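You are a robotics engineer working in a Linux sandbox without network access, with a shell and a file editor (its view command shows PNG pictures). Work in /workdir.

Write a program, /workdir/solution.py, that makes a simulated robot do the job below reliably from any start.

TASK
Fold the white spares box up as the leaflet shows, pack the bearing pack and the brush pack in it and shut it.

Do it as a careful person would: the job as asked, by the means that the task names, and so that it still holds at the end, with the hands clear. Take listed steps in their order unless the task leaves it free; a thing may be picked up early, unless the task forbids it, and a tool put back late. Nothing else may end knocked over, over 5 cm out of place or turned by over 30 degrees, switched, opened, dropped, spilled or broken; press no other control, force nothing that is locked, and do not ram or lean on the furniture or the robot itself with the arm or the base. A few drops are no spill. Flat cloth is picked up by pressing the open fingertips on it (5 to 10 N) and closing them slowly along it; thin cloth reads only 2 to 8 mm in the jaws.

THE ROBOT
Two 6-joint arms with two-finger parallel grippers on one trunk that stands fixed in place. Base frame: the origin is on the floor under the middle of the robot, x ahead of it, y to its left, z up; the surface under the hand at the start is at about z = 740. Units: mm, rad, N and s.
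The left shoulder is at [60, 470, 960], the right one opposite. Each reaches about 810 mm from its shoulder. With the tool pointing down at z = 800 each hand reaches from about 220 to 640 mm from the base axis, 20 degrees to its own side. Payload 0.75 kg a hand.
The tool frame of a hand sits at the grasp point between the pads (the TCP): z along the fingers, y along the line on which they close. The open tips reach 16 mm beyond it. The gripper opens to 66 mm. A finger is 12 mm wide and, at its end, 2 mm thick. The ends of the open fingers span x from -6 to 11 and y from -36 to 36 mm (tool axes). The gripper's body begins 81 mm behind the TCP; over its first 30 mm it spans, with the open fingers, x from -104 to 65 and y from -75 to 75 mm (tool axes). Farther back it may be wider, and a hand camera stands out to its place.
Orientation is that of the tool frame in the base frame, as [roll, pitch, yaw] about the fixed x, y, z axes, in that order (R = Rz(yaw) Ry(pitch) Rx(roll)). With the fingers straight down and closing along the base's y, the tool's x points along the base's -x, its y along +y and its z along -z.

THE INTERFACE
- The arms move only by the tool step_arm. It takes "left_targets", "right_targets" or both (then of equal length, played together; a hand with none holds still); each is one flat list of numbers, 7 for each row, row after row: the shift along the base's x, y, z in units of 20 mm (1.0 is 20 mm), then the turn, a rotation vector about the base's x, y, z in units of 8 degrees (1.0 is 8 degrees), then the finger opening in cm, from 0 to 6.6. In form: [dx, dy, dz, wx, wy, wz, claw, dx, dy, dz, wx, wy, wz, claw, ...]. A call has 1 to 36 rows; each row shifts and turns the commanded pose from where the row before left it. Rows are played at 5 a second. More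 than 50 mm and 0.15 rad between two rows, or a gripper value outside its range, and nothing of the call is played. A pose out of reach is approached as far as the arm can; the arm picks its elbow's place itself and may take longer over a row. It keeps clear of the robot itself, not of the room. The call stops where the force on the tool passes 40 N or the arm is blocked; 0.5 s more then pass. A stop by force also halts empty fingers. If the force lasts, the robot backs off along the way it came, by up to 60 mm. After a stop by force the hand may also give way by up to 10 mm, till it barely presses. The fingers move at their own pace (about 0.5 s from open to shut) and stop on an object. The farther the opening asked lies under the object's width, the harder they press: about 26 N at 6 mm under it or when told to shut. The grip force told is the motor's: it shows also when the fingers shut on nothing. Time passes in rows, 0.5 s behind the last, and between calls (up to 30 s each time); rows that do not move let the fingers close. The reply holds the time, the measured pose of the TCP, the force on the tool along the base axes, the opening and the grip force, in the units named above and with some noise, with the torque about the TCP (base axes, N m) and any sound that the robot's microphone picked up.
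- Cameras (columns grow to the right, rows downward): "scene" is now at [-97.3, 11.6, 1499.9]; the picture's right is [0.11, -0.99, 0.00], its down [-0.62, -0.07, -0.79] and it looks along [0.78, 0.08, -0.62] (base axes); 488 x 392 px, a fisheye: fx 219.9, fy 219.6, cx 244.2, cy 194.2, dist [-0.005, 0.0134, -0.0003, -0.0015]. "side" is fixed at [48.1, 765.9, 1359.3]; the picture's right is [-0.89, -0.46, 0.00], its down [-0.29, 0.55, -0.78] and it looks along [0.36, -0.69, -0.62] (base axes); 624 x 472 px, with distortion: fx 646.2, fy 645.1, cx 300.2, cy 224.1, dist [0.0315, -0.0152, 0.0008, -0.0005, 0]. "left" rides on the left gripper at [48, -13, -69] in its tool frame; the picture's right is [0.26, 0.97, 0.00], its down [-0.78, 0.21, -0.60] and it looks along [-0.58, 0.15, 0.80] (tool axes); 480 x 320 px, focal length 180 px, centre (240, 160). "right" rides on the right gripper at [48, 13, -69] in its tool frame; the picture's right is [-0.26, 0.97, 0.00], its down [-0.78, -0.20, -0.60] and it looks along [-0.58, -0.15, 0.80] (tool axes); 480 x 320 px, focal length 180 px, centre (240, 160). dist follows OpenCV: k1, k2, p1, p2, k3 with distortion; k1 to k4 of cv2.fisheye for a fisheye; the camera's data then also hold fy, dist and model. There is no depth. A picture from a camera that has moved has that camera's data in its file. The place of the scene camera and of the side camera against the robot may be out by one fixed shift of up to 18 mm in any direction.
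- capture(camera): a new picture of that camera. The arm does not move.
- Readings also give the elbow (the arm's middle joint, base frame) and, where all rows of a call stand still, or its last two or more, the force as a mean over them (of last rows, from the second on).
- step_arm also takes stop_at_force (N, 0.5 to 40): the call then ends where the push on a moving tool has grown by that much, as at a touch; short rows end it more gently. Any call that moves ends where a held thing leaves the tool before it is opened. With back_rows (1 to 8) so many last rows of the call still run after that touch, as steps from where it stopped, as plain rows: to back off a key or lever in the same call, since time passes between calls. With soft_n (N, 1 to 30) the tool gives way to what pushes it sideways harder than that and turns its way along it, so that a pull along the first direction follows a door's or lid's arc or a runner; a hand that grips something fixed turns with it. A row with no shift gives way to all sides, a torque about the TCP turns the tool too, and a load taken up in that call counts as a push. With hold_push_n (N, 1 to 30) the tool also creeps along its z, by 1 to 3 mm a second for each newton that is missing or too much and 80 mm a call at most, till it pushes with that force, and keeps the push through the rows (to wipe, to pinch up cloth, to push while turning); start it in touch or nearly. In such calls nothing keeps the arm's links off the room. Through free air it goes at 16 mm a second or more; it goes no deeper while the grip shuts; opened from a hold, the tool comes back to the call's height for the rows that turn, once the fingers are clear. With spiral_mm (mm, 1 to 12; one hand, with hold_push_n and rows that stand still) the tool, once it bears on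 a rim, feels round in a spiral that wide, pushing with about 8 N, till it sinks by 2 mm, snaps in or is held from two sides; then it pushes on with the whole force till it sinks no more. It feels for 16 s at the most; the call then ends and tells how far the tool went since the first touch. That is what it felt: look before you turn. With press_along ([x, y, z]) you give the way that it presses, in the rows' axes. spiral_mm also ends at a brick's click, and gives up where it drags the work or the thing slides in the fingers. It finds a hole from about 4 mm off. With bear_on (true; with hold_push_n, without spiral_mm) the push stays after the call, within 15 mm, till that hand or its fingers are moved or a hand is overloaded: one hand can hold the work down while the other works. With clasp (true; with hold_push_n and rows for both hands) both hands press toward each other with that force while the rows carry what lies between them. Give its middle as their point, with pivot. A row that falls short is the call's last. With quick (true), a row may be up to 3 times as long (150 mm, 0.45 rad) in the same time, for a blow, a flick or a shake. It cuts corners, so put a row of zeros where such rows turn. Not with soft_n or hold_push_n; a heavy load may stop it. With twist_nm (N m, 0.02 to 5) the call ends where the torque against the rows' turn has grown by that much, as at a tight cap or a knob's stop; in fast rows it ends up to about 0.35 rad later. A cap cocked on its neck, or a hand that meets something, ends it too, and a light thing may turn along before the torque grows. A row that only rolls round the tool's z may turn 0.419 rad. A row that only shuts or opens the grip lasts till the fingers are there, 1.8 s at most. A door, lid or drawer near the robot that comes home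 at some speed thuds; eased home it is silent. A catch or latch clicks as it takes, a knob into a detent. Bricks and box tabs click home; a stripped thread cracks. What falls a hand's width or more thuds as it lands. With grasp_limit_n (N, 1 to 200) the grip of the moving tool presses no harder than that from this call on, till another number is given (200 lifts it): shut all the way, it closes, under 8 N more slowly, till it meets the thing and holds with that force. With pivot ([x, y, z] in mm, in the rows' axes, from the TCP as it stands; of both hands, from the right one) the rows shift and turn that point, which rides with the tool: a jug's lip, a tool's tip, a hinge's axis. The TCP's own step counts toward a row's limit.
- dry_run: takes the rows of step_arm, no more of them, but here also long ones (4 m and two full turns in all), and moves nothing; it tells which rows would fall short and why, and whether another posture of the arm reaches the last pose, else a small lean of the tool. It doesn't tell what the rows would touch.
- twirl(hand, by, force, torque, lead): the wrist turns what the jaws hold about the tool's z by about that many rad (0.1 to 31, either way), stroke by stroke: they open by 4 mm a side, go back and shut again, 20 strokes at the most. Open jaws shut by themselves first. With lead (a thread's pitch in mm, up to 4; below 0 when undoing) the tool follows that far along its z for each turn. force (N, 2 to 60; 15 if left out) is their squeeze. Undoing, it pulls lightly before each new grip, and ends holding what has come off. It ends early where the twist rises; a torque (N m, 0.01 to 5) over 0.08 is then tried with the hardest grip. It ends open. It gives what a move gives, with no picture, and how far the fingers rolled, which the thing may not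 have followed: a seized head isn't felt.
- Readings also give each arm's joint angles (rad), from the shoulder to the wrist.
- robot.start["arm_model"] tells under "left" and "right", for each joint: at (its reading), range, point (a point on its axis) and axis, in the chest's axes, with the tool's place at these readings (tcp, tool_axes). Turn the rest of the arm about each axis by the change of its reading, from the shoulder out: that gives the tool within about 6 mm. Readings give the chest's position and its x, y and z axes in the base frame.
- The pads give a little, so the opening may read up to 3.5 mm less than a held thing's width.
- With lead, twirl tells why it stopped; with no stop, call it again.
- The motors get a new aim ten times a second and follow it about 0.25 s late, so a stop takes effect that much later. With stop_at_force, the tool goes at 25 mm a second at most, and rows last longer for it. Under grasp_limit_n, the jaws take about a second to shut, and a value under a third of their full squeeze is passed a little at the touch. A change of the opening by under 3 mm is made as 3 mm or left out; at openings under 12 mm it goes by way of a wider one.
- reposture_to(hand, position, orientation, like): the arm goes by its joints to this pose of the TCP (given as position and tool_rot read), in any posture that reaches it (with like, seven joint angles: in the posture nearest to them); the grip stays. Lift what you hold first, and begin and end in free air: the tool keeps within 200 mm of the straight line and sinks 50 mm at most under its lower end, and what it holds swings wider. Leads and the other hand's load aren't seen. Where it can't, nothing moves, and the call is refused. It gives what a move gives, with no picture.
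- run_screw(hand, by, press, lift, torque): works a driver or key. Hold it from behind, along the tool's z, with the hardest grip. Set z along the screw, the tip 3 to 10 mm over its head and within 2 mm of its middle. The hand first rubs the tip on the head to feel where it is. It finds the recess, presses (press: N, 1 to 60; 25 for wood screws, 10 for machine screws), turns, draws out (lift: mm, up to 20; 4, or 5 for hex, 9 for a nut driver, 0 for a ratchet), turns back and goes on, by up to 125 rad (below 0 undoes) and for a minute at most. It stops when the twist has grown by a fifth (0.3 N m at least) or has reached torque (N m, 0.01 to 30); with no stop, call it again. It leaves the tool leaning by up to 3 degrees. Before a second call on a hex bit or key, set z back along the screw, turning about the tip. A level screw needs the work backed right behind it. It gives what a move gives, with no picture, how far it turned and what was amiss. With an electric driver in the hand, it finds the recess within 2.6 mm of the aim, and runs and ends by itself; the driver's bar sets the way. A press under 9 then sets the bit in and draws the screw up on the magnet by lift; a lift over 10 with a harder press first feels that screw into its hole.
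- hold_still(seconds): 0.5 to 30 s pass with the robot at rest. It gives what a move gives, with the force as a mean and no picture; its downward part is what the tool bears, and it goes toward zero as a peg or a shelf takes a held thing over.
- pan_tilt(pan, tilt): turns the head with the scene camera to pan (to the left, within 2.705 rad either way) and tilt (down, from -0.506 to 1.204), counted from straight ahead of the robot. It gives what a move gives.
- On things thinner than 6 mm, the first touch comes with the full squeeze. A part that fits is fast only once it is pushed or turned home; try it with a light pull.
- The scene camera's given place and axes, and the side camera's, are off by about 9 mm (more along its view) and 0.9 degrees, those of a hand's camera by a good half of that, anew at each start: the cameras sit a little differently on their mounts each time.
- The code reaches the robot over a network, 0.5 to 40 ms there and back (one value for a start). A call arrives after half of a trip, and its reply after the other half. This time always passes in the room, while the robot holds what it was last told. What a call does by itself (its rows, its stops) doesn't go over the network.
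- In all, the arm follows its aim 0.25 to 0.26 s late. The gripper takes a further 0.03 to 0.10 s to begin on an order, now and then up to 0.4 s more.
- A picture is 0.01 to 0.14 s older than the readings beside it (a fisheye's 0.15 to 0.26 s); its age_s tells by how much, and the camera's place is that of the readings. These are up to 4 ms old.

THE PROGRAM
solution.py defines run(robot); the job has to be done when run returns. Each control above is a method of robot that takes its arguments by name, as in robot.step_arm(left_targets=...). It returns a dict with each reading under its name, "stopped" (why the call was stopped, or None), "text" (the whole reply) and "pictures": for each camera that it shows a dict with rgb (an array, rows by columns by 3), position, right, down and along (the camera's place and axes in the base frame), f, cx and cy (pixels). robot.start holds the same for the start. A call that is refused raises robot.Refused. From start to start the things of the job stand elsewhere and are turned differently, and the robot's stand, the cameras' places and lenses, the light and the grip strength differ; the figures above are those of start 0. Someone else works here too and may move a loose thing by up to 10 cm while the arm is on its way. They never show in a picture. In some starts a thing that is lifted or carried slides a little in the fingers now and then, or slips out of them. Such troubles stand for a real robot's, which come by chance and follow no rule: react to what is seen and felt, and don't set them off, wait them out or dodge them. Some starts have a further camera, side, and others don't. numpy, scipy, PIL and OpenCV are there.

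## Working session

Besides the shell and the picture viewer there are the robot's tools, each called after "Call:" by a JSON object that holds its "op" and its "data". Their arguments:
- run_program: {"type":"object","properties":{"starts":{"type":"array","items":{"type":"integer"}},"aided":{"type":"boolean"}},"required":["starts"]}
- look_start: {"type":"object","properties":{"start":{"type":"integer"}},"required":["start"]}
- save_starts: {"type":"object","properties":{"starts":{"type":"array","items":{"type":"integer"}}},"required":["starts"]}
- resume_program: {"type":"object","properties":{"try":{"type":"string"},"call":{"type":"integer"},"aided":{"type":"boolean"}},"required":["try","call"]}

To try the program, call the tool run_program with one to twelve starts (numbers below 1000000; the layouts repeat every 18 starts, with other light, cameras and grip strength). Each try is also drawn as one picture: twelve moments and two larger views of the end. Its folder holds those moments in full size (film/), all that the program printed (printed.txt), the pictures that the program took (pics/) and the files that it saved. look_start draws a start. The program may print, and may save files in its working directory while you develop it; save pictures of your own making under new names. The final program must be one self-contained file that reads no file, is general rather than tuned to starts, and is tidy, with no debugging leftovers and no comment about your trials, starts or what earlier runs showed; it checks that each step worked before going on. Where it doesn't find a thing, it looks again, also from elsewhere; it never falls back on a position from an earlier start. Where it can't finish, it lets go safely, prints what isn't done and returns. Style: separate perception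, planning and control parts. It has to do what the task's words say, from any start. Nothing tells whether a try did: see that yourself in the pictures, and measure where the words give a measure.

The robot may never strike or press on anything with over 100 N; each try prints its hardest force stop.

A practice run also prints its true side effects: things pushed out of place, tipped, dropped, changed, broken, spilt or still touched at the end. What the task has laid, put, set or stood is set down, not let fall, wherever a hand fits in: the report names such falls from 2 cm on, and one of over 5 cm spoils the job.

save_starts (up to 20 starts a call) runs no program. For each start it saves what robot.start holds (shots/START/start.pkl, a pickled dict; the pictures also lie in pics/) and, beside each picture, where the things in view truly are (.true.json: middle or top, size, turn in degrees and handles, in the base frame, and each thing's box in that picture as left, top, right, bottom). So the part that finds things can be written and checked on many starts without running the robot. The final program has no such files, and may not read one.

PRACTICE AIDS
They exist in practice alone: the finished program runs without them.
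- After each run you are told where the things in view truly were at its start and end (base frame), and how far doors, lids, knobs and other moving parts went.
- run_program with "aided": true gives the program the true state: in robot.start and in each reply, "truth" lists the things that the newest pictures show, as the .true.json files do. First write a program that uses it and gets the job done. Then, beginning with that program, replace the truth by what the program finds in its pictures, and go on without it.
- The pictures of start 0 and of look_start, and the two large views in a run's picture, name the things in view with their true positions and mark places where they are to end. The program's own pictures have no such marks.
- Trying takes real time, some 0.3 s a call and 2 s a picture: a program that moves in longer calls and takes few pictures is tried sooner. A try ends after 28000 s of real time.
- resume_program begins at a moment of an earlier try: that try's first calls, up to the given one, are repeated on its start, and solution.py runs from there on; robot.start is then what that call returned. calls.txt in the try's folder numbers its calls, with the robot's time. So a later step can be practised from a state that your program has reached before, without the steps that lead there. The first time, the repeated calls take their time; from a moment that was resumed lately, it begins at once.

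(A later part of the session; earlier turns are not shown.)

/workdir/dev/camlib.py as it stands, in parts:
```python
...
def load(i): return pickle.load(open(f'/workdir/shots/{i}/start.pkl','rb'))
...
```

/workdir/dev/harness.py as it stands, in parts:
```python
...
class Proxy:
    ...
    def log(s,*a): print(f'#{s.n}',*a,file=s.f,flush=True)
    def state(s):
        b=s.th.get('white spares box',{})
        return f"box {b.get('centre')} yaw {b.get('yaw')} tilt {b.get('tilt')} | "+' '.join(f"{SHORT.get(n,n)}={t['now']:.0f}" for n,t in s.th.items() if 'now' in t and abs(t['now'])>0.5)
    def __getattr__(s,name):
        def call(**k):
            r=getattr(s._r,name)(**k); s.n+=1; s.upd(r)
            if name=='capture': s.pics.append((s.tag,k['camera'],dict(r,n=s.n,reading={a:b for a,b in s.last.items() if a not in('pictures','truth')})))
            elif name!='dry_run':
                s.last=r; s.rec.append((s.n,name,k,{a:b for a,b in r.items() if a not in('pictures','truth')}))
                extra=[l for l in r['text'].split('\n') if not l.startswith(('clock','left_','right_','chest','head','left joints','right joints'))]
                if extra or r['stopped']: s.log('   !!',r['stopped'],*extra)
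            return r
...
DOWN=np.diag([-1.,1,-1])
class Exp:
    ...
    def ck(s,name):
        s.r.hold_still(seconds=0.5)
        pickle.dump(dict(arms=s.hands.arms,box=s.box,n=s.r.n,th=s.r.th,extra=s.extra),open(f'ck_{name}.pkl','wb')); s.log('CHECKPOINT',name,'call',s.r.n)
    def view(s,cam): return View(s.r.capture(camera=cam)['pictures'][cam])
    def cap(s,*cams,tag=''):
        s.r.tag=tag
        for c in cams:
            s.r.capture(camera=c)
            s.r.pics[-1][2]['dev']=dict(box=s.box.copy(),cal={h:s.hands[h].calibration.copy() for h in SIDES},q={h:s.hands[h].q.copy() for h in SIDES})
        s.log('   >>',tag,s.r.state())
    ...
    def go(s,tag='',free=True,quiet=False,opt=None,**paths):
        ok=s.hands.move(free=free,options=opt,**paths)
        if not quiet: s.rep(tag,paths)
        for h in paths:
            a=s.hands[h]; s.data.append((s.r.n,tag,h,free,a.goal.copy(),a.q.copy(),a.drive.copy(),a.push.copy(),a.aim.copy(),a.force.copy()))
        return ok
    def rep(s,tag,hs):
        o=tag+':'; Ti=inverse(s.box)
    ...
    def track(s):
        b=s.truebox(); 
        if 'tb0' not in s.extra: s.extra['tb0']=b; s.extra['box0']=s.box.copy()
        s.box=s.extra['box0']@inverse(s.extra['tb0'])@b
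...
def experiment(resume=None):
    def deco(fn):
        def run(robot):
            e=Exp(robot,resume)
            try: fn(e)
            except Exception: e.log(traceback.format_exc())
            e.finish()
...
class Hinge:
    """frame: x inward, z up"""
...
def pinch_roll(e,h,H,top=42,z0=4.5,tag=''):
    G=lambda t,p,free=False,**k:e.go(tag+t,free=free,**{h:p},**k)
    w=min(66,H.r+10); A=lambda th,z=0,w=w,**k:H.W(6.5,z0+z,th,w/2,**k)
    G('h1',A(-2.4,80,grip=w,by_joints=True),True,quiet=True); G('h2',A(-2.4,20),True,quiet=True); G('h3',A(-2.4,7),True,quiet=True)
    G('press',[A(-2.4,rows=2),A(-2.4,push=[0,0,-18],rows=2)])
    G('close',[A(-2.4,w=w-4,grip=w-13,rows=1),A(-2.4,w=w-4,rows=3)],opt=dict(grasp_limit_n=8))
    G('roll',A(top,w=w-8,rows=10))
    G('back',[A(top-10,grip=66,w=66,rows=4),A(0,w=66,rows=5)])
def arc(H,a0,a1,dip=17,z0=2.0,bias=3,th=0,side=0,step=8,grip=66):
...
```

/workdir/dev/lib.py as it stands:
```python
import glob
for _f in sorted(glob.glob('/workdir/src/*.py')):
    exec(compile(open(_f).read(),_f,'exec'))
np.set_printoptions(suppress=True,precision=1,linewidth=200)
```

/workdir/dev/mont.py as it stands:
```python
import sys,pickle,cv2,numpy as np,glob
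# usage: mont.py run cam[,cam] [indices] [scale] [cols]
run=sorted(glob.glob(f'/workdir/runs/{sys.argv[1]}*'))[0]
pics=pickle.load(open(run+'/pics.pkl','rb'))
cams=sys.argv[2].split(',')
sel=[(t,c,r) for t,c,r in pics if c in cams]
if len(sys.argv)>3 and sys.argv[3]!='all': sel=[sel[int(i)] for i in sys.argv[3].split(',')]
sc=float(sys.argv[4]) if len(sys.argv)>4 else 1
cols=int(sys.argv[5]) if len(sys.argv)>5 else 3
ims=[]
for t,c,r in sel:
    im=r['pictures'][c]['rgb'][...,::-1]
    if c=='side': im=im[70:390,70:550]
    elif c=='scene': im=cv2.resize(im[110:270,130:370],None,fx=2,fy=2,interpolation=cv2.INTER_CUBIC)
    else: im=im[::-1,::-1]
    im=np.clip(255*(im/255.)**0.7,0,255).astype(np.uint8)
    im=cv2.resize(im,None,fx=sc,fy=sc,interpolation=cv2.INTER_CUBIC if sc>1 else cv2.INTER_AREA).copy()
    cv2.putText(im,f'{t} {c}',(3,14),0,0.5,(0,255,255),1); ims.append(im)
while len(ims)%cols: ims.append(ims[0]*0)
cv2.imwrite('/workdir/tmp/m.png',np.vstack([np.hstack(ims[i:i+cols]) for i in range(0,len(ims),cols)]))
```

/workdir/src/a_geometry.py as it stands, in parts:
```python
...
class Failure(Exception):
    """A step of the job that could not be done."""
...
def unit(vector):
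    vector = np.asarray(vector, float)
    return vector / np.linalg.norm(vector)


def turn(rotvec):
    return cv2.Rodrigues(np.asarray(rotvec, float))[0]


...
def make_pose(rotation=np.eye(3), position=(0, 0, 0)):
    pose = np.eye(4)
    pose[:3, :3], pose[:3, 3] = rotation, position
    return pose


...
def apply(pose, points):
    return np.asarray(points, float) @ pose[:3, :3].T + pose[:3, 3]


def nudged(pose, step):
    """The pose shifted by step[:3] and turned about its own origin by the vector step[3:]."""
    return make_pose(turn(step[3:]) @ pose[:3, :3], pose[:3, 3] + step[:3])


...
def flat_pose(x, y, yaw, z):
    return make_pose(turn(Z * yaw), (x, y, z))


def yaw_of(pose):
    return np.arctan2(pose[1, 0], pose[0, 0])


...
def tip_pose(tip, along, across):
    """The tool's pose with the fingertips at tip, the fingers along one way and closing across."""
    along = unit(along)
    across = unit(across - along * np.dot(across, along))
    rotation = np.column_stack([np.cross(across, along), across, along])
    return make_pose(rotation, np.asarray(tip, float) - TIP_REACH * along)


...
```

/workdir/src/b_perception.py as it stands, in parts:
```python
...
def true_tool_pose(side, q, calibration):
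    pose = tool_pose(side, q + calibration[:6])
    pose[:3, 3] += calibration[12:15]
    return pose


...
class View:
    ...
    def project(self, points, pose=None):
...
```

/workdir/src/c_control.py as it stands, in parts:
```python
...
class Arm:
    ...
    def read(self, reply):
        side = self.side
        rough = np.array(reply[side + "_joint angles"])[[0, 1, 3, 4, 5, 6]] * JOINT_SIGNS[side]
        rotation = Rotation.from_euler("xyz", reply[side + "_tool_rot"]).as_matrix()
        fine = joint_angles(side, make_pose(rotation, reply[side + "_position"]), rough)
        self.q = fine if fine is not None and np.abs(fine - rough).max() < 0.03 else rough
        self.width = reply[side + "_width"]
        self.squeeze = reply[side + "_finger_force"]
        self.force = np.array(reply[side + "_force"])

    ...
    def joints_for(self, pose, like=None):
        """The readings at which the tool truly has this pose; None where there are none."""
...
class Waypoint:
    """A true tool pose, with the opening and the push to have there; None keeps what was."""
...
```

View /workdir/tmp/m.png

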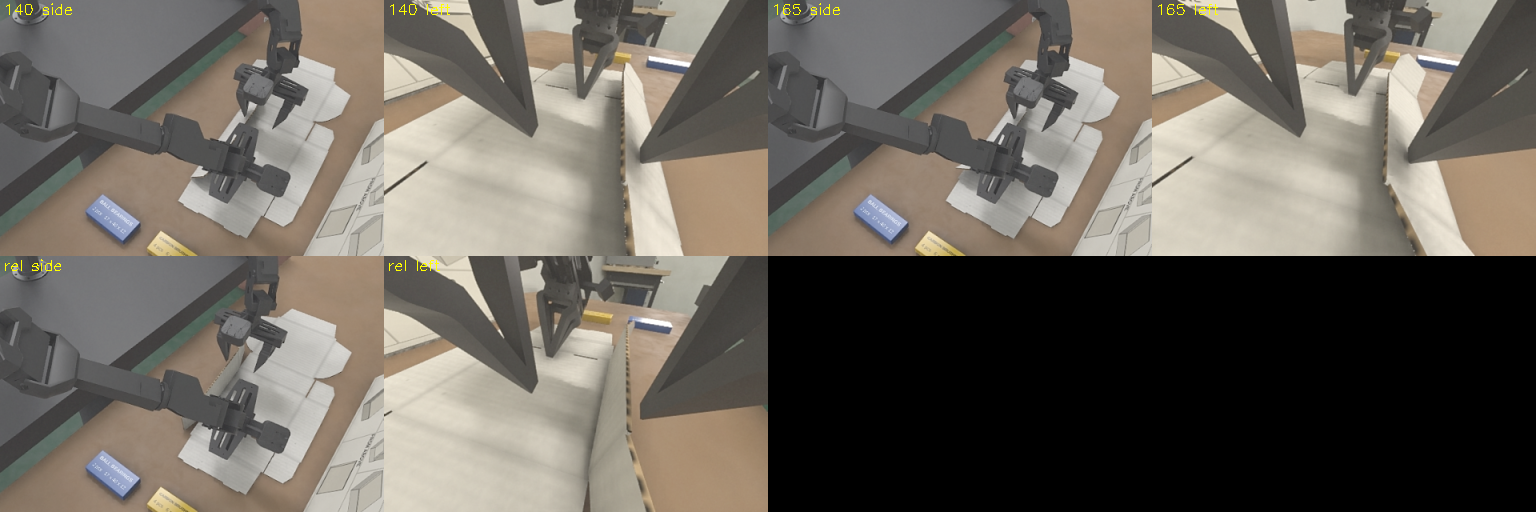

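```bash
cd /workdir; cat >> dev/harness.py <<'EOF'
def hold(e,h,p,along,across,force=18,grip=0,z0=5):
    W=e.W; p=np.array(p,float); k=dict(quiet=True)
    e.go('',**{h:W(p+[0,0,100],along,across,grip,by_joints=True)},**k); e.go('',**{h:W(p+[0,0,22],along,across)},**k); e.go('',**{h:W(p+[0,0,10],along,across)},**k)
    e.go('hold',free=False,**{h:[W(p+[0,0,z0],along,across),W(p+[0,0,z0],along,across,push=[0,0,-force])]})
def lift(e,h,dz=100,grip=None):
    P=e.hands[h].target; e.go('',quiet=True,**{h:[Waypoint(push=[0,0,0]),Waypoint(nudged(P,np.array([0,0,dz,0,0,0.])),grip)]})
def park(e,h):
    e.go('',quiet=True,**{h:Waypoint(make_pose(DOWN,(300,400 if h=='left' else -400,1000)),by_joints=True)})
def slide(e,h,x,y,yaw,at=(0,40),force=18):
    S=lambda z,**k:e.W([*at,z],[0,0,-1],[1,0,0],**k); g=lambda t,p,**k:e.go(t,**{h:p},**k)
    g('h',S(80,by_joints=True,grip=66),quiet=True); g('h',S(20),quiet=True); g('h',S(9),quiet=True)
    g('press',S(4.5,push=[0,0,-force],rows=3),free=False)
    d=np.array([x,y,0])-e.box[:3,3]*[1,1,0]
    e.box=flat_pose(x,y,np.radians(yaw),e.box[2,3])
    p=S(4.5,speed=8); p.push=unit(d)*force*0.4-Z*force; p.lean=d-Z*np.linalg.norm(d)*0.5
    g('slide',p,free=False); lift(e,h,80)
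    e.track(); e.log(e.box[:3,3],np.degrees(yaw_of(e.box)),e.r.state())
EOF
cat > solution.py <<'EOF'
import sys; sys.path.insert(0,'/workdir/dev')
from harness import *
@experiment(('014','flat'))
def run(e):
    slide(e,'left',390,80,0)
    e.ck('flat')
    H=Hinge(e,'L',55)
    pinch_roll(e,'left',H)
    hold(e,'right',[10,-55,0],[0.1,0.7,-1],[0,1,0]); e.track()
    G=lambda t,p,**k:e.go(t,free=False,left=p,**k)
    G('unload',H.W(-59,4,0,-33,push=[0,0,0]))
    G('a60',arc(H,20,60,side=-8))
    for t in (0,3,10,30,60):
        G('a130',arc(H,60,132,side=-15))
        for k in ([t] if t<=30 else [30,30]):
            if k: e.r.hold_still(seconds=k)
        G(f'rel{t}',arc(H,130,55,bias=-6,side=-15))
    e.r.hold_still(seconds=30); e.log(e.r.state())
    e.r.hold_still(seconds=30); e.log(e.r.state())
EOF
```

```text
(no output)
```

Call:
{"op": "resume_program", "data": {"try": "runs/014_start7", "call": 42, "aided": true}}

```text
start 7: the program ran to its end; ended at 294 s after 37 calls; force stops 0; side effects: spares box is still touched; picture: runs/015_start7/film.png
truly, at the start (base frame, mm): white spares box middle [476.0, 82.0, 741.0], turned 12.0 degrees; bearing pack middle [326.0, -228.0, 748.0], turned 3.0 degrees; white spares box inside top [475.0, 83.0, 743.0], turned 12.0 degrees; brush pack middle [459.0, -205.0, 748.0], turned 6.0 degrees; white spares box left front ear middle [392.0, -46.0, 741.0], turned to -0.0 degrees (shut 90.0, open 0.0); white spares box left back ear middle [346.0, 164.0, 741.0], turned to 0.0 degrees (shut 90.0, open 0.0); white spares box inner wall middle [512.0, -85.0, 741.0], turned to -0.0 degrees (shut 90.0, open 0.0); white spares box left side middle [369.0, 59.0, 741.0], turned to -0.0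 degrees (shut 90.0, open 0.0); white spares box wall top middle [506.0, -55.0, 741.0], turned to -0.0 degrees (shut 90.0, open 0.0); white spares box front wall middle [499.0, -25.0, 741.0], turned to -0.0 degrees (shut 90.0, open 0.0); white spares box left lid wing middle [334.0, 273.0, 741.0], turned to 0.0 degrees (shut 90.0, open 0.0); white spares box back wall middle [453.0, 189.0, 741.0], turned to -0.0 degrees (shut 90.0, open 0.0); white spares box lid middle [430.0, 290.0, 741.0], turned to 0.0 degrees (shut 90.0, open 0.0); white spares box right front ear middle [605.0, 0.0, 741.0], turned to -0.0 degrees (shut 90.0, open 0.0); white spares box right back ear middle [559.0, 210.0, 741.0], turned to 0.0 degrees (shut 90.0, open 0.0); white spares box right side middle [582.0, 105.0, 741.0], turned to -0.0 degrees (shut 90.0, open 0.0)
truly, at the end (base frame, mm): white spares box middle [397.0, 80.0, 741.0], turned 6.0 degrees; bearing pack middle [326.0, -228.0, 748.0], turned 3.0 degrees; white spares box inside top [397.0, 82.0, 743.0], turned 6.0 degrees; brush pack middle [459.0, -205.0, 748.0], turned 6.0 degrees; white spares box front wall middle [409.0, -29.0, 742.0], turned to 0.1 degrees (shut 90.0, open 0.0); white spares box left back ear middle [300.0, 178.0, 769.0], turned to -0.7 degrees (shut 90.0, open 0.0); white spares box left side middle [312.0, 71.0, 769.0], turned to 80.0 degrees (shut 90.0, open 0.0); white spares box wall top middle [412.0, -59.0, 742.0], turned to -0.0 degrees (shut 90.0, open 0.0); white spares box left front ear middle [322.0, -36.0, 769.0], turned to -0.7 degrees (shut 90.0, open 0.0); white spares box inner wall middle [415.0, -90.0, 742.0], turned to -0.0 degrees (shut 90.0, open 0.0); white spares box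 back wall middle [386.0, 189.0, 741.0], turned to 0.0 degrees (shut 90.0, open 0.0); white spares box right front ear middle [517.0, -15.0, 742.0], turned to 0.2 degrees (shut 90.0, open 0.0); white spares box right side middle [506.0, 92.0, 742.0], turned to 0.3 degrees (shut 90.0, open 0.0); white spares box left lid wing middle [277.0, 285.0, 742.0], turned to 0.0 degrees (shut 90.0, open 0.0); white spares box lid middle [375.0, 292.0, 742.0], turned to -0.0 degrees (shut 90.0, open 0.0); white spares box right back ear middle [495.0, 199.0, 742.0], turned to 0.2 degrees (shut 90.0, open 0.0)
truly, parts that move: white spares box left front ear turns from 90 (shut) to 0 (open) degrees: -0 at the start, -0.8 to 0.3 on the way, -0.7 at the end; white spares box left back ear turns from 90 (shut) to 0 (open) degrees: 0 at the start, -0.8 to 0.3 on the way, -0.7 at the end; white spares box inner wall turns from 90 (shut) to 0 (open) degrees: -0 at the start, -0 to -0 on the way, -0 at the end; white spares box left side turns from 90 (shut) to 0 (open) degrees: -0 at the start, -0 to 134.6 on the way, 80 at the end; white spares box wall top turns from 90 (shut) to 0 (open) degrees: -0 at the start, -0 to -0 on the way, -0 at the end; white spares box front wall turns from 90 (shut) to 0 (open) degrees: -0 at the start, -0 to 0.2 on the way, 0.1 at the end; white spares box left lid wing turns from 90 (shut) to 0 (open) degrees: 0 at the start, 0 to 0 on the way, 0 at the end; white spares box back wall turns from 90 (shut) to 0 (open) degrees: -0 at the start, -0 to 0.3 on the way, 0 at the end
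```

```bash
cd /workdir; cat runs/015_start7/log.txt
```

```text
#46 press: l tip[-2.1 43.6  3.8] lag[-2.1  3.6 -0.7] F[-5.4  6.9 23.5] w65.5/0N |  
#47 slide: l tip[-1.1 41.8  4.3] lag[-1.1  1.8 -0.2] F[ 9.1  0.1 15.1] w66.1/0N |  
#48 [397.   81.9 739.5] 5.959888875832229 box [394.0, 80.0, 741.0] yaw 6.0 tilt 0 | 
#49 CHECKPOINT flat call 49
#53 press: l tip[-108.9   57.8    3. ] lag[-0.9  2.8 -0.1] F[ 0.2  0.7 26.9] w65.8/0N |  
#54 close: l tip[-107.7   57.7    3. ] lag[-1.7  2.7 -0.2] F[-8.8  9.5 25.7] w62.2/7N |  
#55 roll: l tip[-96.6  57.5  24.3] lag[-0.1  2.5  0.4] F[-6.8  8.2 26.2] w58.0/5N |  L=51
#56 back: l tip[-109.1   56.1    4.5] lag[-1.1  1.1  0. ] F[-0.4 -4.6 11.4] w65.5/0N |  L=21
#60 hold: r tip[ 10.3 -53.9   4.5] lag[ 0.3  1.1 -0.5] F[-3.4 -1.1 20.2] w0.0/26N |  L=21
#61 unload: l tip[-108.3   55.5    4.2] lag[-0.8  0.5  0.2] F[-3.1  6.6  5.1] w65.8/0N |  L=21
#62 a60: l tip[-78.4  53.6  33.2] lag[-2.1 -1.4 -1.8] F[-3.4 -1.6 -6.2] w66.1/0N |  L=58
#63 a130: l tip[-26.3  52.6  31.9] lag[-2.7 -2.4 -1.5] F[-6.6  5.3  2.7] w66.1/0N |  L=132
#64 rel0: l tip[-84.2  55.1  32.2] lag[ 1.1  0.1 -0.2] F[ 3.  -2.9 -1.9] w66.1/0N |  L=66
#65 a130: l tip[-26.3  54.2  31.8] lag[-2.8 -0.8 -1.7] F[-7.4  6.   3.6] w66.1/0N |  L=132
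#67 rel3: l tip[-83.5  54.9  32.9] lag[ 1.8 -0.1  0.6] F[ 4.  -3.3 -1. ] w66.1/0N |  L=76
#68 a130: l tip[-25.4  55.   32.4] lag[-1.9 -0.  -1.1] F[-6.4  5.6  3. ] w66.1/0N |  L=132
#70 rel10: l tip[-83.3  54.8  32.8] lag[ 2.  -0.2  0.5] F[ 2.8 -3.2 -2.4] w66.1/0N |  L=79
#71 a130: l tip[-25.2  54.5  33.4] lag[-1.7 -0.5 -0. ] F[-6.9  5.2  3.7] w66.1/0N |  L=131
#73 rel30: l tip[-83.8  54.4  33.5] lag[ 1.5 -0.6  1.2] F[ 2.6 -3.4 -0.9] w66.1/0N |  L=79
#74 a130: l tip[-25.   53.8  32.7] lag[-1.5 -1.2 -0.8] F[-6.2  4.6  3. ] w66.1/0N |  L=131
#77 rel60: l tip[-84.5  56.2  33.2] lag[0.8 1.2 0.9] F[ 3.4 -4.2 -1.9] w66.1/0N |  LF=-1 LB=-1 L=80
#78 box [397.0, 80.0, 741.0] yaw 6.0 tilt 0 | LF=-1 LB=-1 L=80
#79 box [397.0, 80.0, 741.0] yaw 6.0 tilt 0 | LF=-1 LB=-1 L=80
```

```bash
cd /workdir; cat >> dev/harness.py <<'EOF'
def side_up(e,name,top=134):
    sg=1 if name=='L' else -1
    H=Hinge(e,name,55*sg)
    pinch_roll(e,'left',H)
    G=lambda t,p,**k:e.go(t,free=False,left=p,**k)
    G('unload',H.W(-59,4,0,-33,push=[0,0,0]),quiet=True)
    G('over',arc(H,20,60,side=-8*sg)+arc(H,60,top,side=-15*sg)); e.r.hold_still(seconds=8)
    G('rel',arc(H,top,70,bias=-6,side=-15*sg)); lift(e,'left',80)
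def carry(e,h,x,y,yaw,u=-81.5,v=40):
    S=lambda z,du=0,**k:e.W([u+du,v,z],[0,0,-1],[1,0,0],**k); g=lambda t,p,**k:e.go(t,**{h:p},**k); d=np.sign(u)*4
    g('h',S(110,d,by_joints=True,grip=45),quiet=True); g('h',S(30,d),quiet=True)
    g('grip',[S(30,grip=0),S(30,rows=3)],opt=dict(grasp_limit_n=200),free=False)
    e.box=flat_pose(x,y,np.radians(yaw),e.box[2,3])
    g('carry',S(31,speed=10),free=False); g('open',S(30,d,grip=45,rows=3)); lift(e,h,80)
    e.track(); e.log(e.box[:3,3],np.degrees(yaw_of(e.box)),e.r.state())
def ear(e,h,su,sv,lean=12,w=33):
    al=[0,-sv*np.tan(np.radians(lean)),-1]
    def P(x1,x2,y,z=35,**k): return e.W([su*(81.5-(x1+x2)/2),sv*(78.3-y),z],al,[1,0,0],x2-x1,**k)
    g=lambda t,p,**k:e.go(t,**{h:p},**k)
    g('h',P(-30,-28,-38,110,by_joints=True),quiet=True); g('h',P(-30,-28,-38),quiet=True)
    g('push',[P(-30,0,-36,speed=6),P(-30,20,-25,speed=6),P(-30,34,-5,speed=6),P(-30,36,20,speed=6),P(-30,36,45,speed=6)],free=False)
    g('pinch',P(-3.5,w-3.5,48,rows=5),free=False); e.r.hold_still(seconds=8)
    g('rel',[P(-30,36,45,rows=4),P(-30,36,-22,speed=12)],free=False); lift(e,h,80)
EOF
cat > solution.py <<'EOF'
import sys; sys.path.insert(0,'/workdir/dev')
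from harness import *
@experiment(('015','flat'))
def run(e):
    hold(e,'right',[0,-55,0],[0.1,0.7,-1],[0,1,0]); e.track()
    side_up(e,'L'); e.track(); side_up(e,'R')
    lift(e,'right'); park(e,'right'); e.track()
    carry(e,'left',400,15,0); e.cap('side',tag='sides')
    e.ck('sides')
    hold(e,'left',[0,112,0],[0.1,-0.5,-1],[0,1,0])
    ear(e,'right',-1,-1); e.cap('side',tag='LF'); ear(e,'right',1,-1); e.cap('side','right',tag='RF')
    lift(e,'left'); park(e,'left')
    hold(e,'right',[0,-112,0],[0.1,0.5,-1],[0,1,0]); e.track()
    ear(e,'left',-1,1); ear(e,'left',1,1); lift(e,'right'); e.cap('side','left',tag='ears'); e.track()
    e.ck('ears')
EOF
```

```text
(no output)
```

Call:
{"op": "resume_program", "data": {"try": "runs/015_start7", "call": 49, "aided": true}}

```text
start 7: the program ran to its end; ended at 123 s after 21 calls; force stops 2, the hardest at 40 N; side effects: spares box is still touched; spares box right side is still touched; picture: runs/016_start7/film.png
truly, at the start (base frame, mm): white spares box middle [476.0, 82.0, 741.0], turned 12.0 degrees; bearing pack middle [326.0, -228.0, 748.0], turned 3.0 degrees; white spares box inside top [475.0, 83.0, 743.0], turned 12.0 degrees; brush pack middle [459.0, -205.0, 748.0], turned 6.0 degrees; white spares box left front ear middle [392.0, -46.0, 741.0], turned to -0.0 degrees (shut 90.0, open 0.0); white spares box left back ear middle [346.0, 164.0, 741.0], turned to 0.0 degrees (shut 90.0, open 0.0); white spares box inner wall middle [512.0, -85.0, 741.0], turned to -0.0 degrees (shut 90.0, open 0.0); white spares box left side middle [369.0, 59.0, 741.0], turned to -0.0 degrees (shut 90.0, open 0.0); white spares box wall top middle [506.0, -55.0, 741.0], turned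 to -0.0 degrees (shut 90.0, open 0.0); white spares box front wall middle [499.0, -25.0, 741.0], turned to -0.0 degrees (shut 90.0, open 0.0); white spares box left lid wing middle [334.0, 273.0, 741.0], turned to 0.0 degrees (shut 90.0, open 0.0); white spares box back wall middle [453.0, 189.0, 741.0], turned to -0.0 degrees (shut 90.0, open 0.0); white spares box lid middle [430.0, 290.0, 741.0], turned to 0.0 degrees (shut 90.0, open 0.0); white spares box right front ear middle [605.0, 0.0, 741.0], turned to -0.0 degrees (shut 90.0, open 0.0); white spares box right back ear middle [559.0, 210.0, 741.0], turned to 0.0 degrees (shut 90.0, open 0.0); white spares box right side middle [582.0, 105.0, 741.0], turned to -0.0 degrees (shut 90.0, open 0.0)
truly, at the end (base frame, mm): white spares box middle [398.0, 80.0, 741.0], turned 5.0 degrees; bearing pack middle [326.0, -228.0, 748.0], turned 3.0 degrees; white spares box inside top [398.0, 82.0, 743.0], turned 5.0 degrees; brush pack middle [459.0, -205.0, 748.0], turned 6.0 degrees; white spares box front wall middle [408.0, -28.0, 742.0], turned to 0.2 degrees (shut 90.0, open 0.0); white spares box right side middle [507.0, 90.0, 742.0], turned to 0.7 degrees (shut 90.0, open 0.0); white spares box right back ear middle [497.0, 198.0, 742.0], turned to 0.3 degrees (shut 90.0, open 0.0); white spares box wall top middle [411.0, -59.0, 742.0], turned to -0.0 degrees (shut 90.0, open 0.0); white spares box inner wall middle [414.0, -90.0, 742.0], turned to -0.0 degrees (shut 90.0, open 0.0); white spares box left front ear middle [300.0, -37.0, 742.0], turned to 0.3 degrees (shut 90.0, open 0.0); white spares box right front ear middle [517.0, -17.0, 742.0], turned to 0.2 degrees (shut 90.0, open 0.0); white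 spares box back wall middle [388.0, 189.0, 742.0], turned to 0.1 degrees (shut 90.0, open 0.0); white spares box left side middle [290.0, 70.0, 742.0], turned to 1.1 degrees (shut 90.0, open 0.0); white spares box right lid wing middle [476.0, 305.0, 742.0], turned to 0.0 degrees (shut 90.0, open 0.0); white spares box lid middle [379.0, 293.0, 742.0], turned to -0.1 degrees (shut 90.0, open 0.0); white spares box left back ear middle [280.0, 177.0, 742.0], turned to 0.3 degrees (shut 90.0, open 0.0)
truly, parts that move: white spares box left front ear turns from 90 (shut) to 0 (open) degrees: -0 at the start, -0 to 0.3 on the way, 0.3 at the end; white spares box left back ear turns from 90 (shut) to 0 (open) degrees: 0 at the start, 0 to 0.3 on the way, 0.3 at the end; white spares box inner wall turns from 90 (shut) to 0 (open) degrees: -0 at the start, -0 to -0 on the way, -0 at the end; white spares box left side turns from 90 (shut) to 0 (open) degrees: -0 at the start, -0 to 1.2 on the way, 1.1 at the end; white spares box wall top turns from 90 (shut) to 0 (open) degrees: -0 at the start, -0 to -0 on the way, -0 at the end; white spares box front wall turns from 90 (shut) to 0 (open) degrees: -0 at the start, -0 to 0.3 on the way, 0.2 at the end; white spares box left lid wing turns from 90 (shut) to 0 (open) degrees: 0 at the start, 0 to 0 on the way, 0 at the end; white spares box back wall turns from 90 (shut) to 0 (open) degrees: -0 at the start, -0 to 0.1 on the way, 0.1 at the end
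```

```bash
cd /workdir; cat runs/016_start7/log.txt;  python3 dev/mont.py 016 left,right,side all 0.8 3
```

```text
#51    !! stopped in row 3 (right hand): the force on the tool passed its limit at 40 N (the readings are from after the stop) (hand on the other arm); the commanded pose is now the measured one stops so far: 1, the hardest at 40 N stopped in row 3 (right hand): the force on the tool passed its limit at 40 N (the readings are from after the stop) (hand on the other arm); the commanded pose is now the measured one
#52    !! None stops so far: 1, the hardest at 40 N
#53    !! None stops so far: 1, the hardest at 40 N
#53 hold: r tip[ -1.8 -58.5   4.7] lag[-1.8 -3.5 -0.3] F[ -7.5 -10.3  26.1] w0.0/0N |  
#54    !! None stops so far: 1, the hardest at 40 N
#55    !! None stops so far: 1, the hardest at 40 N
#56    !! None stops so far: 1, the hardest at 40 N
#57    !! None stops so far: 1, the hardest at 40 N
#57 press: l tip[-109.    56.8    3. ] lag[-1.   1.8 -0.1] F[-2.1  9.2 26.2] w66.1/0N |  
#58    !! None stops so far: 1, the hardest at 40 N
#58 close: l tip[-109.3   56.7    2.9] lag[-3.3  1.7 -0.3] F[-10.8  15.4  29.1] w64.7/5N |  
#59    !! stopped in row 8 (left hand): the force on the tool passed its limit at 40 N (the readings are from after the stop) (hand on the other arm); the commanded pose is now the measured one stops so far: 2, the hardest at 40 N stopped in row 8 (left hand): the force on the tool passed its limit at 40 N (the readings are from after the stop) (hand on the other arm); the commanded pose is now the measured one
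#59 roll: l tip[-99.5  56.   16.1] lag[0. 0. 0.] F[ 2.7 -2.3  6.6] w52.6/0N |  L=1
#60    !! None stops so far: 2, the hardest at 40 N
#60 back: l tip[-108.    56.9    4.3] lag[-0.   1.9 -0.2] F[ 3.6 -4.7 -1.5] w65.8/1N |  L=1
#61    !! None stops so far: 2, the hardest at 40 N
#62    !! None stops so far: 2, the hardest at 40 N
#62 over: l tip[-25.4  58.8  27.4] lag[-2.9  3.8 -5.2] F[-2.8  4.3  1.8] w65.8/0N |  L=1
#63    !! None stops so far: 2, the hardest at 40 N
#64    !! None stops so far: 2, the hardest at 40 N
#64 rel: l tip[-72.3  55.7  36.4] lag[-1.2  0.7 -2.7] F[ 3.1 -4.3 -3.2] w65.8/0N |  L=1
#65    !! None stops so far: 2, the hardest at 40 N
#66    !! None stops so far: 2, the hardest at 40 N
#67    !! None stops so far: 2, the hardest at 40 N
#68    !! None stops so far: 2, the hardest at 40 N
#69    !! None stops so far: 2, the hardest at 40 N
#69 press: l tip[108.6  55.4   2.3] lag[ 0.6  0.4 -0.9] F[ 4.3 -1.8 23.4] w65.8/0N |  L=1
#70    !! None stops so far: 2, the hardest at 40 N
#70 close: l tip[105.   55.3   2.7] lag[-0.9  0.3 -0.5] F[ 6.3 -4.3 13.9] w58.2/9N |  L=1 R=1
#70 Traceback (most recent call last):
  File "/workdir/dev/harness.py", line 108, in run
    try: fn(e)
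         ~~^^^
  File "solution.py", line 6, in run
    side_up(e,'L'); e.track(); side_up(e,'R')
                               ~~~~~~~^^^^^^^
  File "/workdir/dev/harness.py", line 160, in side_up
    pinch_roll(e,'left',H)
    ~~~~~~~~~~^^^^^^^^^^^^
  File "/workdir/dev/harness.py", line 130, in pinch_roll
    G('roll',A(top,w=w-8,rows=10))
    ~^^^^^^^^^^^^^^^^^^^^^^^^^^^^^
  File "/workdir/dev/harness.py", line 125, in <lambda>
    G=lambda t,p,free=False,**k:e.go(tag+t,free=free,**{h:p},**k)
                                ~~~~^^^^^^^^^^^^^^^^^^^^^^^^^^^^^
  File "/workdir/dev/harness.py", line 50, in go
    ok=s.hands.move(free=free,options=opt,**paths)
  File "/workdir/src/c_control.py", line 103, in move
    steps = {side: self.steps(self.arms[side], path) for side, path in paths.items()}
                   ~~~~~~~~~~^^^^^^^^^^^^^^^^^^^^^^^
  File "/workdir/src/c_control.py", line 159, in steps
    raise Failure(f"the {arm.side} hand can't get to {end[:3, 3].round()}")
lib.Failure: the left hand can't get to [482. 144. 775.]
Traceback (most recent call last):
  File "/workdir/dev/mont.py", line 20, in <module>
    cv2.imwrite('/workdir/tmp/m.png',np.vstack([np.hstack(ims[i:i+cols]) for i in range(0,len(ims),cols)]))
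                                     ~~~~~~~~~^^^^^^^^^^^^^^^^^^^^^^^^^^^^^^^^^^^^^^^^^^^^^^^^^^^^^^^^^^^^
ValueError: need at least one array to concatenate
```

```bash
cd /workdir; python3 - <<'EOF'
s=open('dev/harness.py').read()
s=s.replace("                if extra or r['stopped']: s.log('   !!',r['stopped'],*extra)","                extra=[l for l in extra if not l.startswith('stops so far')]\n                if extra: s.log('   !!',*extra)")
s=s.replace("        return ok\n","        if not ok and not (opt or {}).get('stop_at_force'): raise Failure('stopped at '+tag)\n        return ok\n")
s=s.replace("except Exception: e.log(traceback.format_exc())","except Failure as f: e.log('FAILURE',f); e.cap('side','left','right',tag='fail')\n            except Exception: e.log(traceback.format_exc()[-600:])")
open('dev/harness.py','w').write(s)
EOF
cat > solution.py <<'EOF'
import sys; sys.path.insert(0,'/workdir/dev')
from harness import *
@experiment(('015','flat'))
def run(e):
    v=e.view('side'); C=v.pose; a=e.hands['left']
    c=np.array([380,170,900.]); d=unit(c-C[:3,3]); dn=unit(C[:3,1]-d*(C[:3,1]@d)); rt=np.cross(dn,d)
    for k,(grip,ang) in enumerate([(66,0),(66,90),(0,0),(0,180)]):
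        best=None
        for t in np.radians(np.arange(-180,180,10)):
            al=dn*np.cos(t)+rt*np.sin(t); ac=turn(al*np.radians(ang))@np.cross(d,al)
            P=tip_pose(c+al*90,al,ac); q=a.joints_for(P)
            if q is None or q[2]<0.7: continue
            if best is None or al[2]<best[0]: best=(al[2],P)
        if best is None: continue
        e.go('p',left=Waypoint(best[1],grip,by_joints=True)); e.cap('side',tag=str(k))
EOF
```

```text
(no output)
```

Call:
{"op": "resume_program", "data": {"try": "runs/015_start7", "call": 49, "aided": true}}

```text
start 7: the program ran to its end; ended at 99 s after 9 calls; force stops 0; side effects: none; picture: runs/017_start7/film.png
truly, at the start (base frame, mm): white spares box middle [476.0, 82.0, 741.0], turned 12.0 degrees; bearing pack middle [326.0, -228.0, 748.0], turned 3.0 degrees; white spares box inside top [475.0, 83.0, 743.0], turned 12.0 degrees; brush pack middle [459.0, -205.0, 748.0], turned 6.0 degrees; white spares box left front ear middle [392.0, -46.0, 741.0], turned to -0.0 degrees (shut 90.0, open 0.0); white spares box left back ear middle [346.0, 164.0, 741.0], turned to 0.0 degrees (shut 90.0, open 0.0); white spares box inner wall middle [512.0, -85.0, 741.0], turned to -0.0 degrees (shut 90.0, open 0.0); white spares box left side middle [369.0, 59.0, 741.0], turned to -0.0 degrees (shut 90.0, open 0.0); white spares box wall top middle [506.0, -55.0, 741.0], turned to -0.0 degrees (shut 90.0, open 0.0); white spares box front wall middle [499.0, -25.0, 741.0], turned to -0.0 degrees (shut 90.0, open 0.0); white spares box left lid wing middle [334.0, 273.0, 741.0], turned to 0.0 degrees (shut 90.0, open 0.0); white spares box back wall middle [453.0, 189.0, 741.0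], turned to -0.0 degrees (shut 90.0, open 0.0); white spares box lid middle [430.0, 290.0, 741.0], turned to 0.0 degrees (shut 90.0, open 0.0); white spares box right front ear middle [605.0, 0.0, 741.0], turned to -0.0 degrees (shut 90.0, open 0.0); white spares box right back ear middle [559.0, 210.0, 741.0], turned to 0.0 degrees (shut 90.0, open 0.0); white spares box right side middle [582.0, 105.0, 741.0], turned to -0.0 degrees (shut 90.0, open 0.0)
truly, at the end (base frame, mm): white spares box middle [394.0, 80.0, 741.0], turned 6.0 degrees; bearing pack middle [326.0, -228.0, 748.0], turned 3.0 degrees; white spares box inside top [394.0, 82.0, 743.0], turned 6.0 degrees; brush pack middle [459.0, -205.0, 748.0], turned 6.0 degrees; white spares box back wall middle [382.0, 189.0, 741.0], turned to -0.0 degrees (shut 90.0, open 0.0); white spares box right side middle [502.0, 92.0, 742.0], turned to 0.4 degrees (shut 90.0, open 0.0); white spares box right back ear middle [491.0, 199.0, 742.0], turned to 0.3 degrees (shut 90.0, open 0.0); white spares box left side middle [285.0, 69.0, 742.0], turned to 0.3 degrees (shut 90.0, open 0.0); white spares box left back ear middle [274.0, 176.0, 742.0], turned to 0.3 degrees (shut 90.0, open 0.0); white spares box front wall middle [405.0, -28.0, 742.0], turned to 0.2 degrees (shut 90.0, open 0.0); white spares box lid middle [371.0, 292.0, 741.0], turned to 0.0 degrees (shut 90.0, open 0.0); white spares box right front ear middle [514.0, -15.0, 742.0], turned to 0.2 degrees (shut 90.0, open 0.0); white spares box wall top middle [409.0, -59.0, 742.0], turned to -0.0 degrees (shut 90.0, open 0.0); white spares box left front ear middle [297.0, -38.0, 742.0], turned to 0.3 degrees (shut 90.0, open 0.0); white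 spares box right lid wing middle [469.0, 306.0, 742.0], turned to 0.0 degrees (shut 90.0, open 0.0); white spares box left lid wing middle [273.0, 285.0, 742.0], turned to 0.0 degrees (shut 90.0, open 0.0)
truly, parts that move: white spares box left front ear turns from 90 (shut) to 0 (open) degrees: -0 at the start, -0 to 0.3 on the way, 0.3 at the end; white spares box left back ear turns from 90 (shut) to 0 (open) degrees: 0 at the start, 0 to 0.3 on the way, 0.3 at the end; white spares box inner wall turns from 90 (shut) to 0 (open) degrees: -0 at the start, -0 to -0 on the way, -0 at the end; white spares box left side turns from 90 (shut) to 0 (open) degrees: -0 at the start, -0 to 0.3 on the way, 0.3 at the end; white spares box wall top turns from 90 (shut) to 0 (open) degrees: -0 at the start, -0 to -0 on the way, -0 at the end; white spares box front wall turns from 90 (shut) to 0 (open) degrees: -0 at the start, -0 to 0.2 on the way, 0.2 at the end; white spares box left lid wing turns from 90 (shut) to 0 (open) degrees: 0 at the start, 0 to 0 on the way, 0 at the end; white spares box back wall turns from 90 (shut) to 0 (open) degrees: -0 at the start, -0 to -0 on the way, -0 at the end
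```

```bash
cd /workdir; cat runs/017_start7/log.txt; cat > dev/grip.py <<'EOF'
import sys; sys.path.insert(0,'/workdir/dev')
from lib import *
import pickle, camlib
pics=pickle.load(open('/workdir/runs/017_start7/pics.pkl','rb'))[1:]
ims=[]
for t,c,r in pics:
    d=r['dev']; P=true_tool_pose('left',d['q']['left'],d['cal']['left']); cam=r['pictures']['side']
    view=unit(P[:3,3]-np.array(cam['position'])); ax=1 if abs(view@P[:3,0])>0.7 else 0
    s=1.5; A,H=np.meshgrid(np.arange(-130,130,1/s),np.arange(330,-30,-1/s))
    L=np.zeros(A.shape+(3,)); L[...,ax]=A; L[...,2]=16-H
    uv=camlib.project(cam,apply(P,L)).astype(np.float32)
    im=cv2.remap(cam['rgb'],uv[...,0],uv[...,1],cv2.INTER_CUBIC)[...,::-1]
    im=np.clip(300*(im/255.)**0.6,0,255).astype(np.uint8).copy()
    for a in range(-100,101,50): cv2.line(im,(int((a+130)*s),0),(int((a+130)*s),999),(0,200,255),1)
    for h in range(0,330,50): cv2.line(im,(0,int((330-h)*s)),(999,int((330-h)*s)),(0,200,255),1); cv2.putText(im,str(h),(0,int((330-h)*s)),0,0.4,(0,0,255))
    cv2.putText(im,'xy'[ax],(360,20),0,0.7,(0,0,255),2); ims.append(im)
cv2.imwrite('/workdir/tmp/m.png',np.hstack(ims))
EOF
python3 dev/grip.py
```

```text
#51 p: l tip[18.2 34.9 97.4] lag[2.8 1.9 3.1] F[ 4.2 -3.1 -3.2] w66.1/0N |  
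#52    >> 0 box [394.0, 80.0, 741.0] yaw 6.0 tilt 0 | 
#53 p: l tip[15.3 37.7 94. ] lag[-0.1  4.6 -0.3] F[-0.9 -0.  -1.4] w66.1/0N |  
#54    >> 1 box [394.0, 80.0, 741.0] yaw 6.0 tilt 0 | 
#55 p: l tip[17.5 33.9 96.1] lag[2.1 0.9 1.9] F[ 0.7 -0.4 -1.4] w0.0/26N |  
#56    >> 2 box [394.0, 80.0, 741.0] yaw 6.0 tilt 0 | 
#57 p: l tip[16.1 34.8 96.3] lag[0.7 1.8 2. ] F[ 0.1  0.7 -1.3] w0.0/26N |  
#58    >> 3 box [394.0, 80.0, 741.0] yaw 6.0 tilt 0 | 
```

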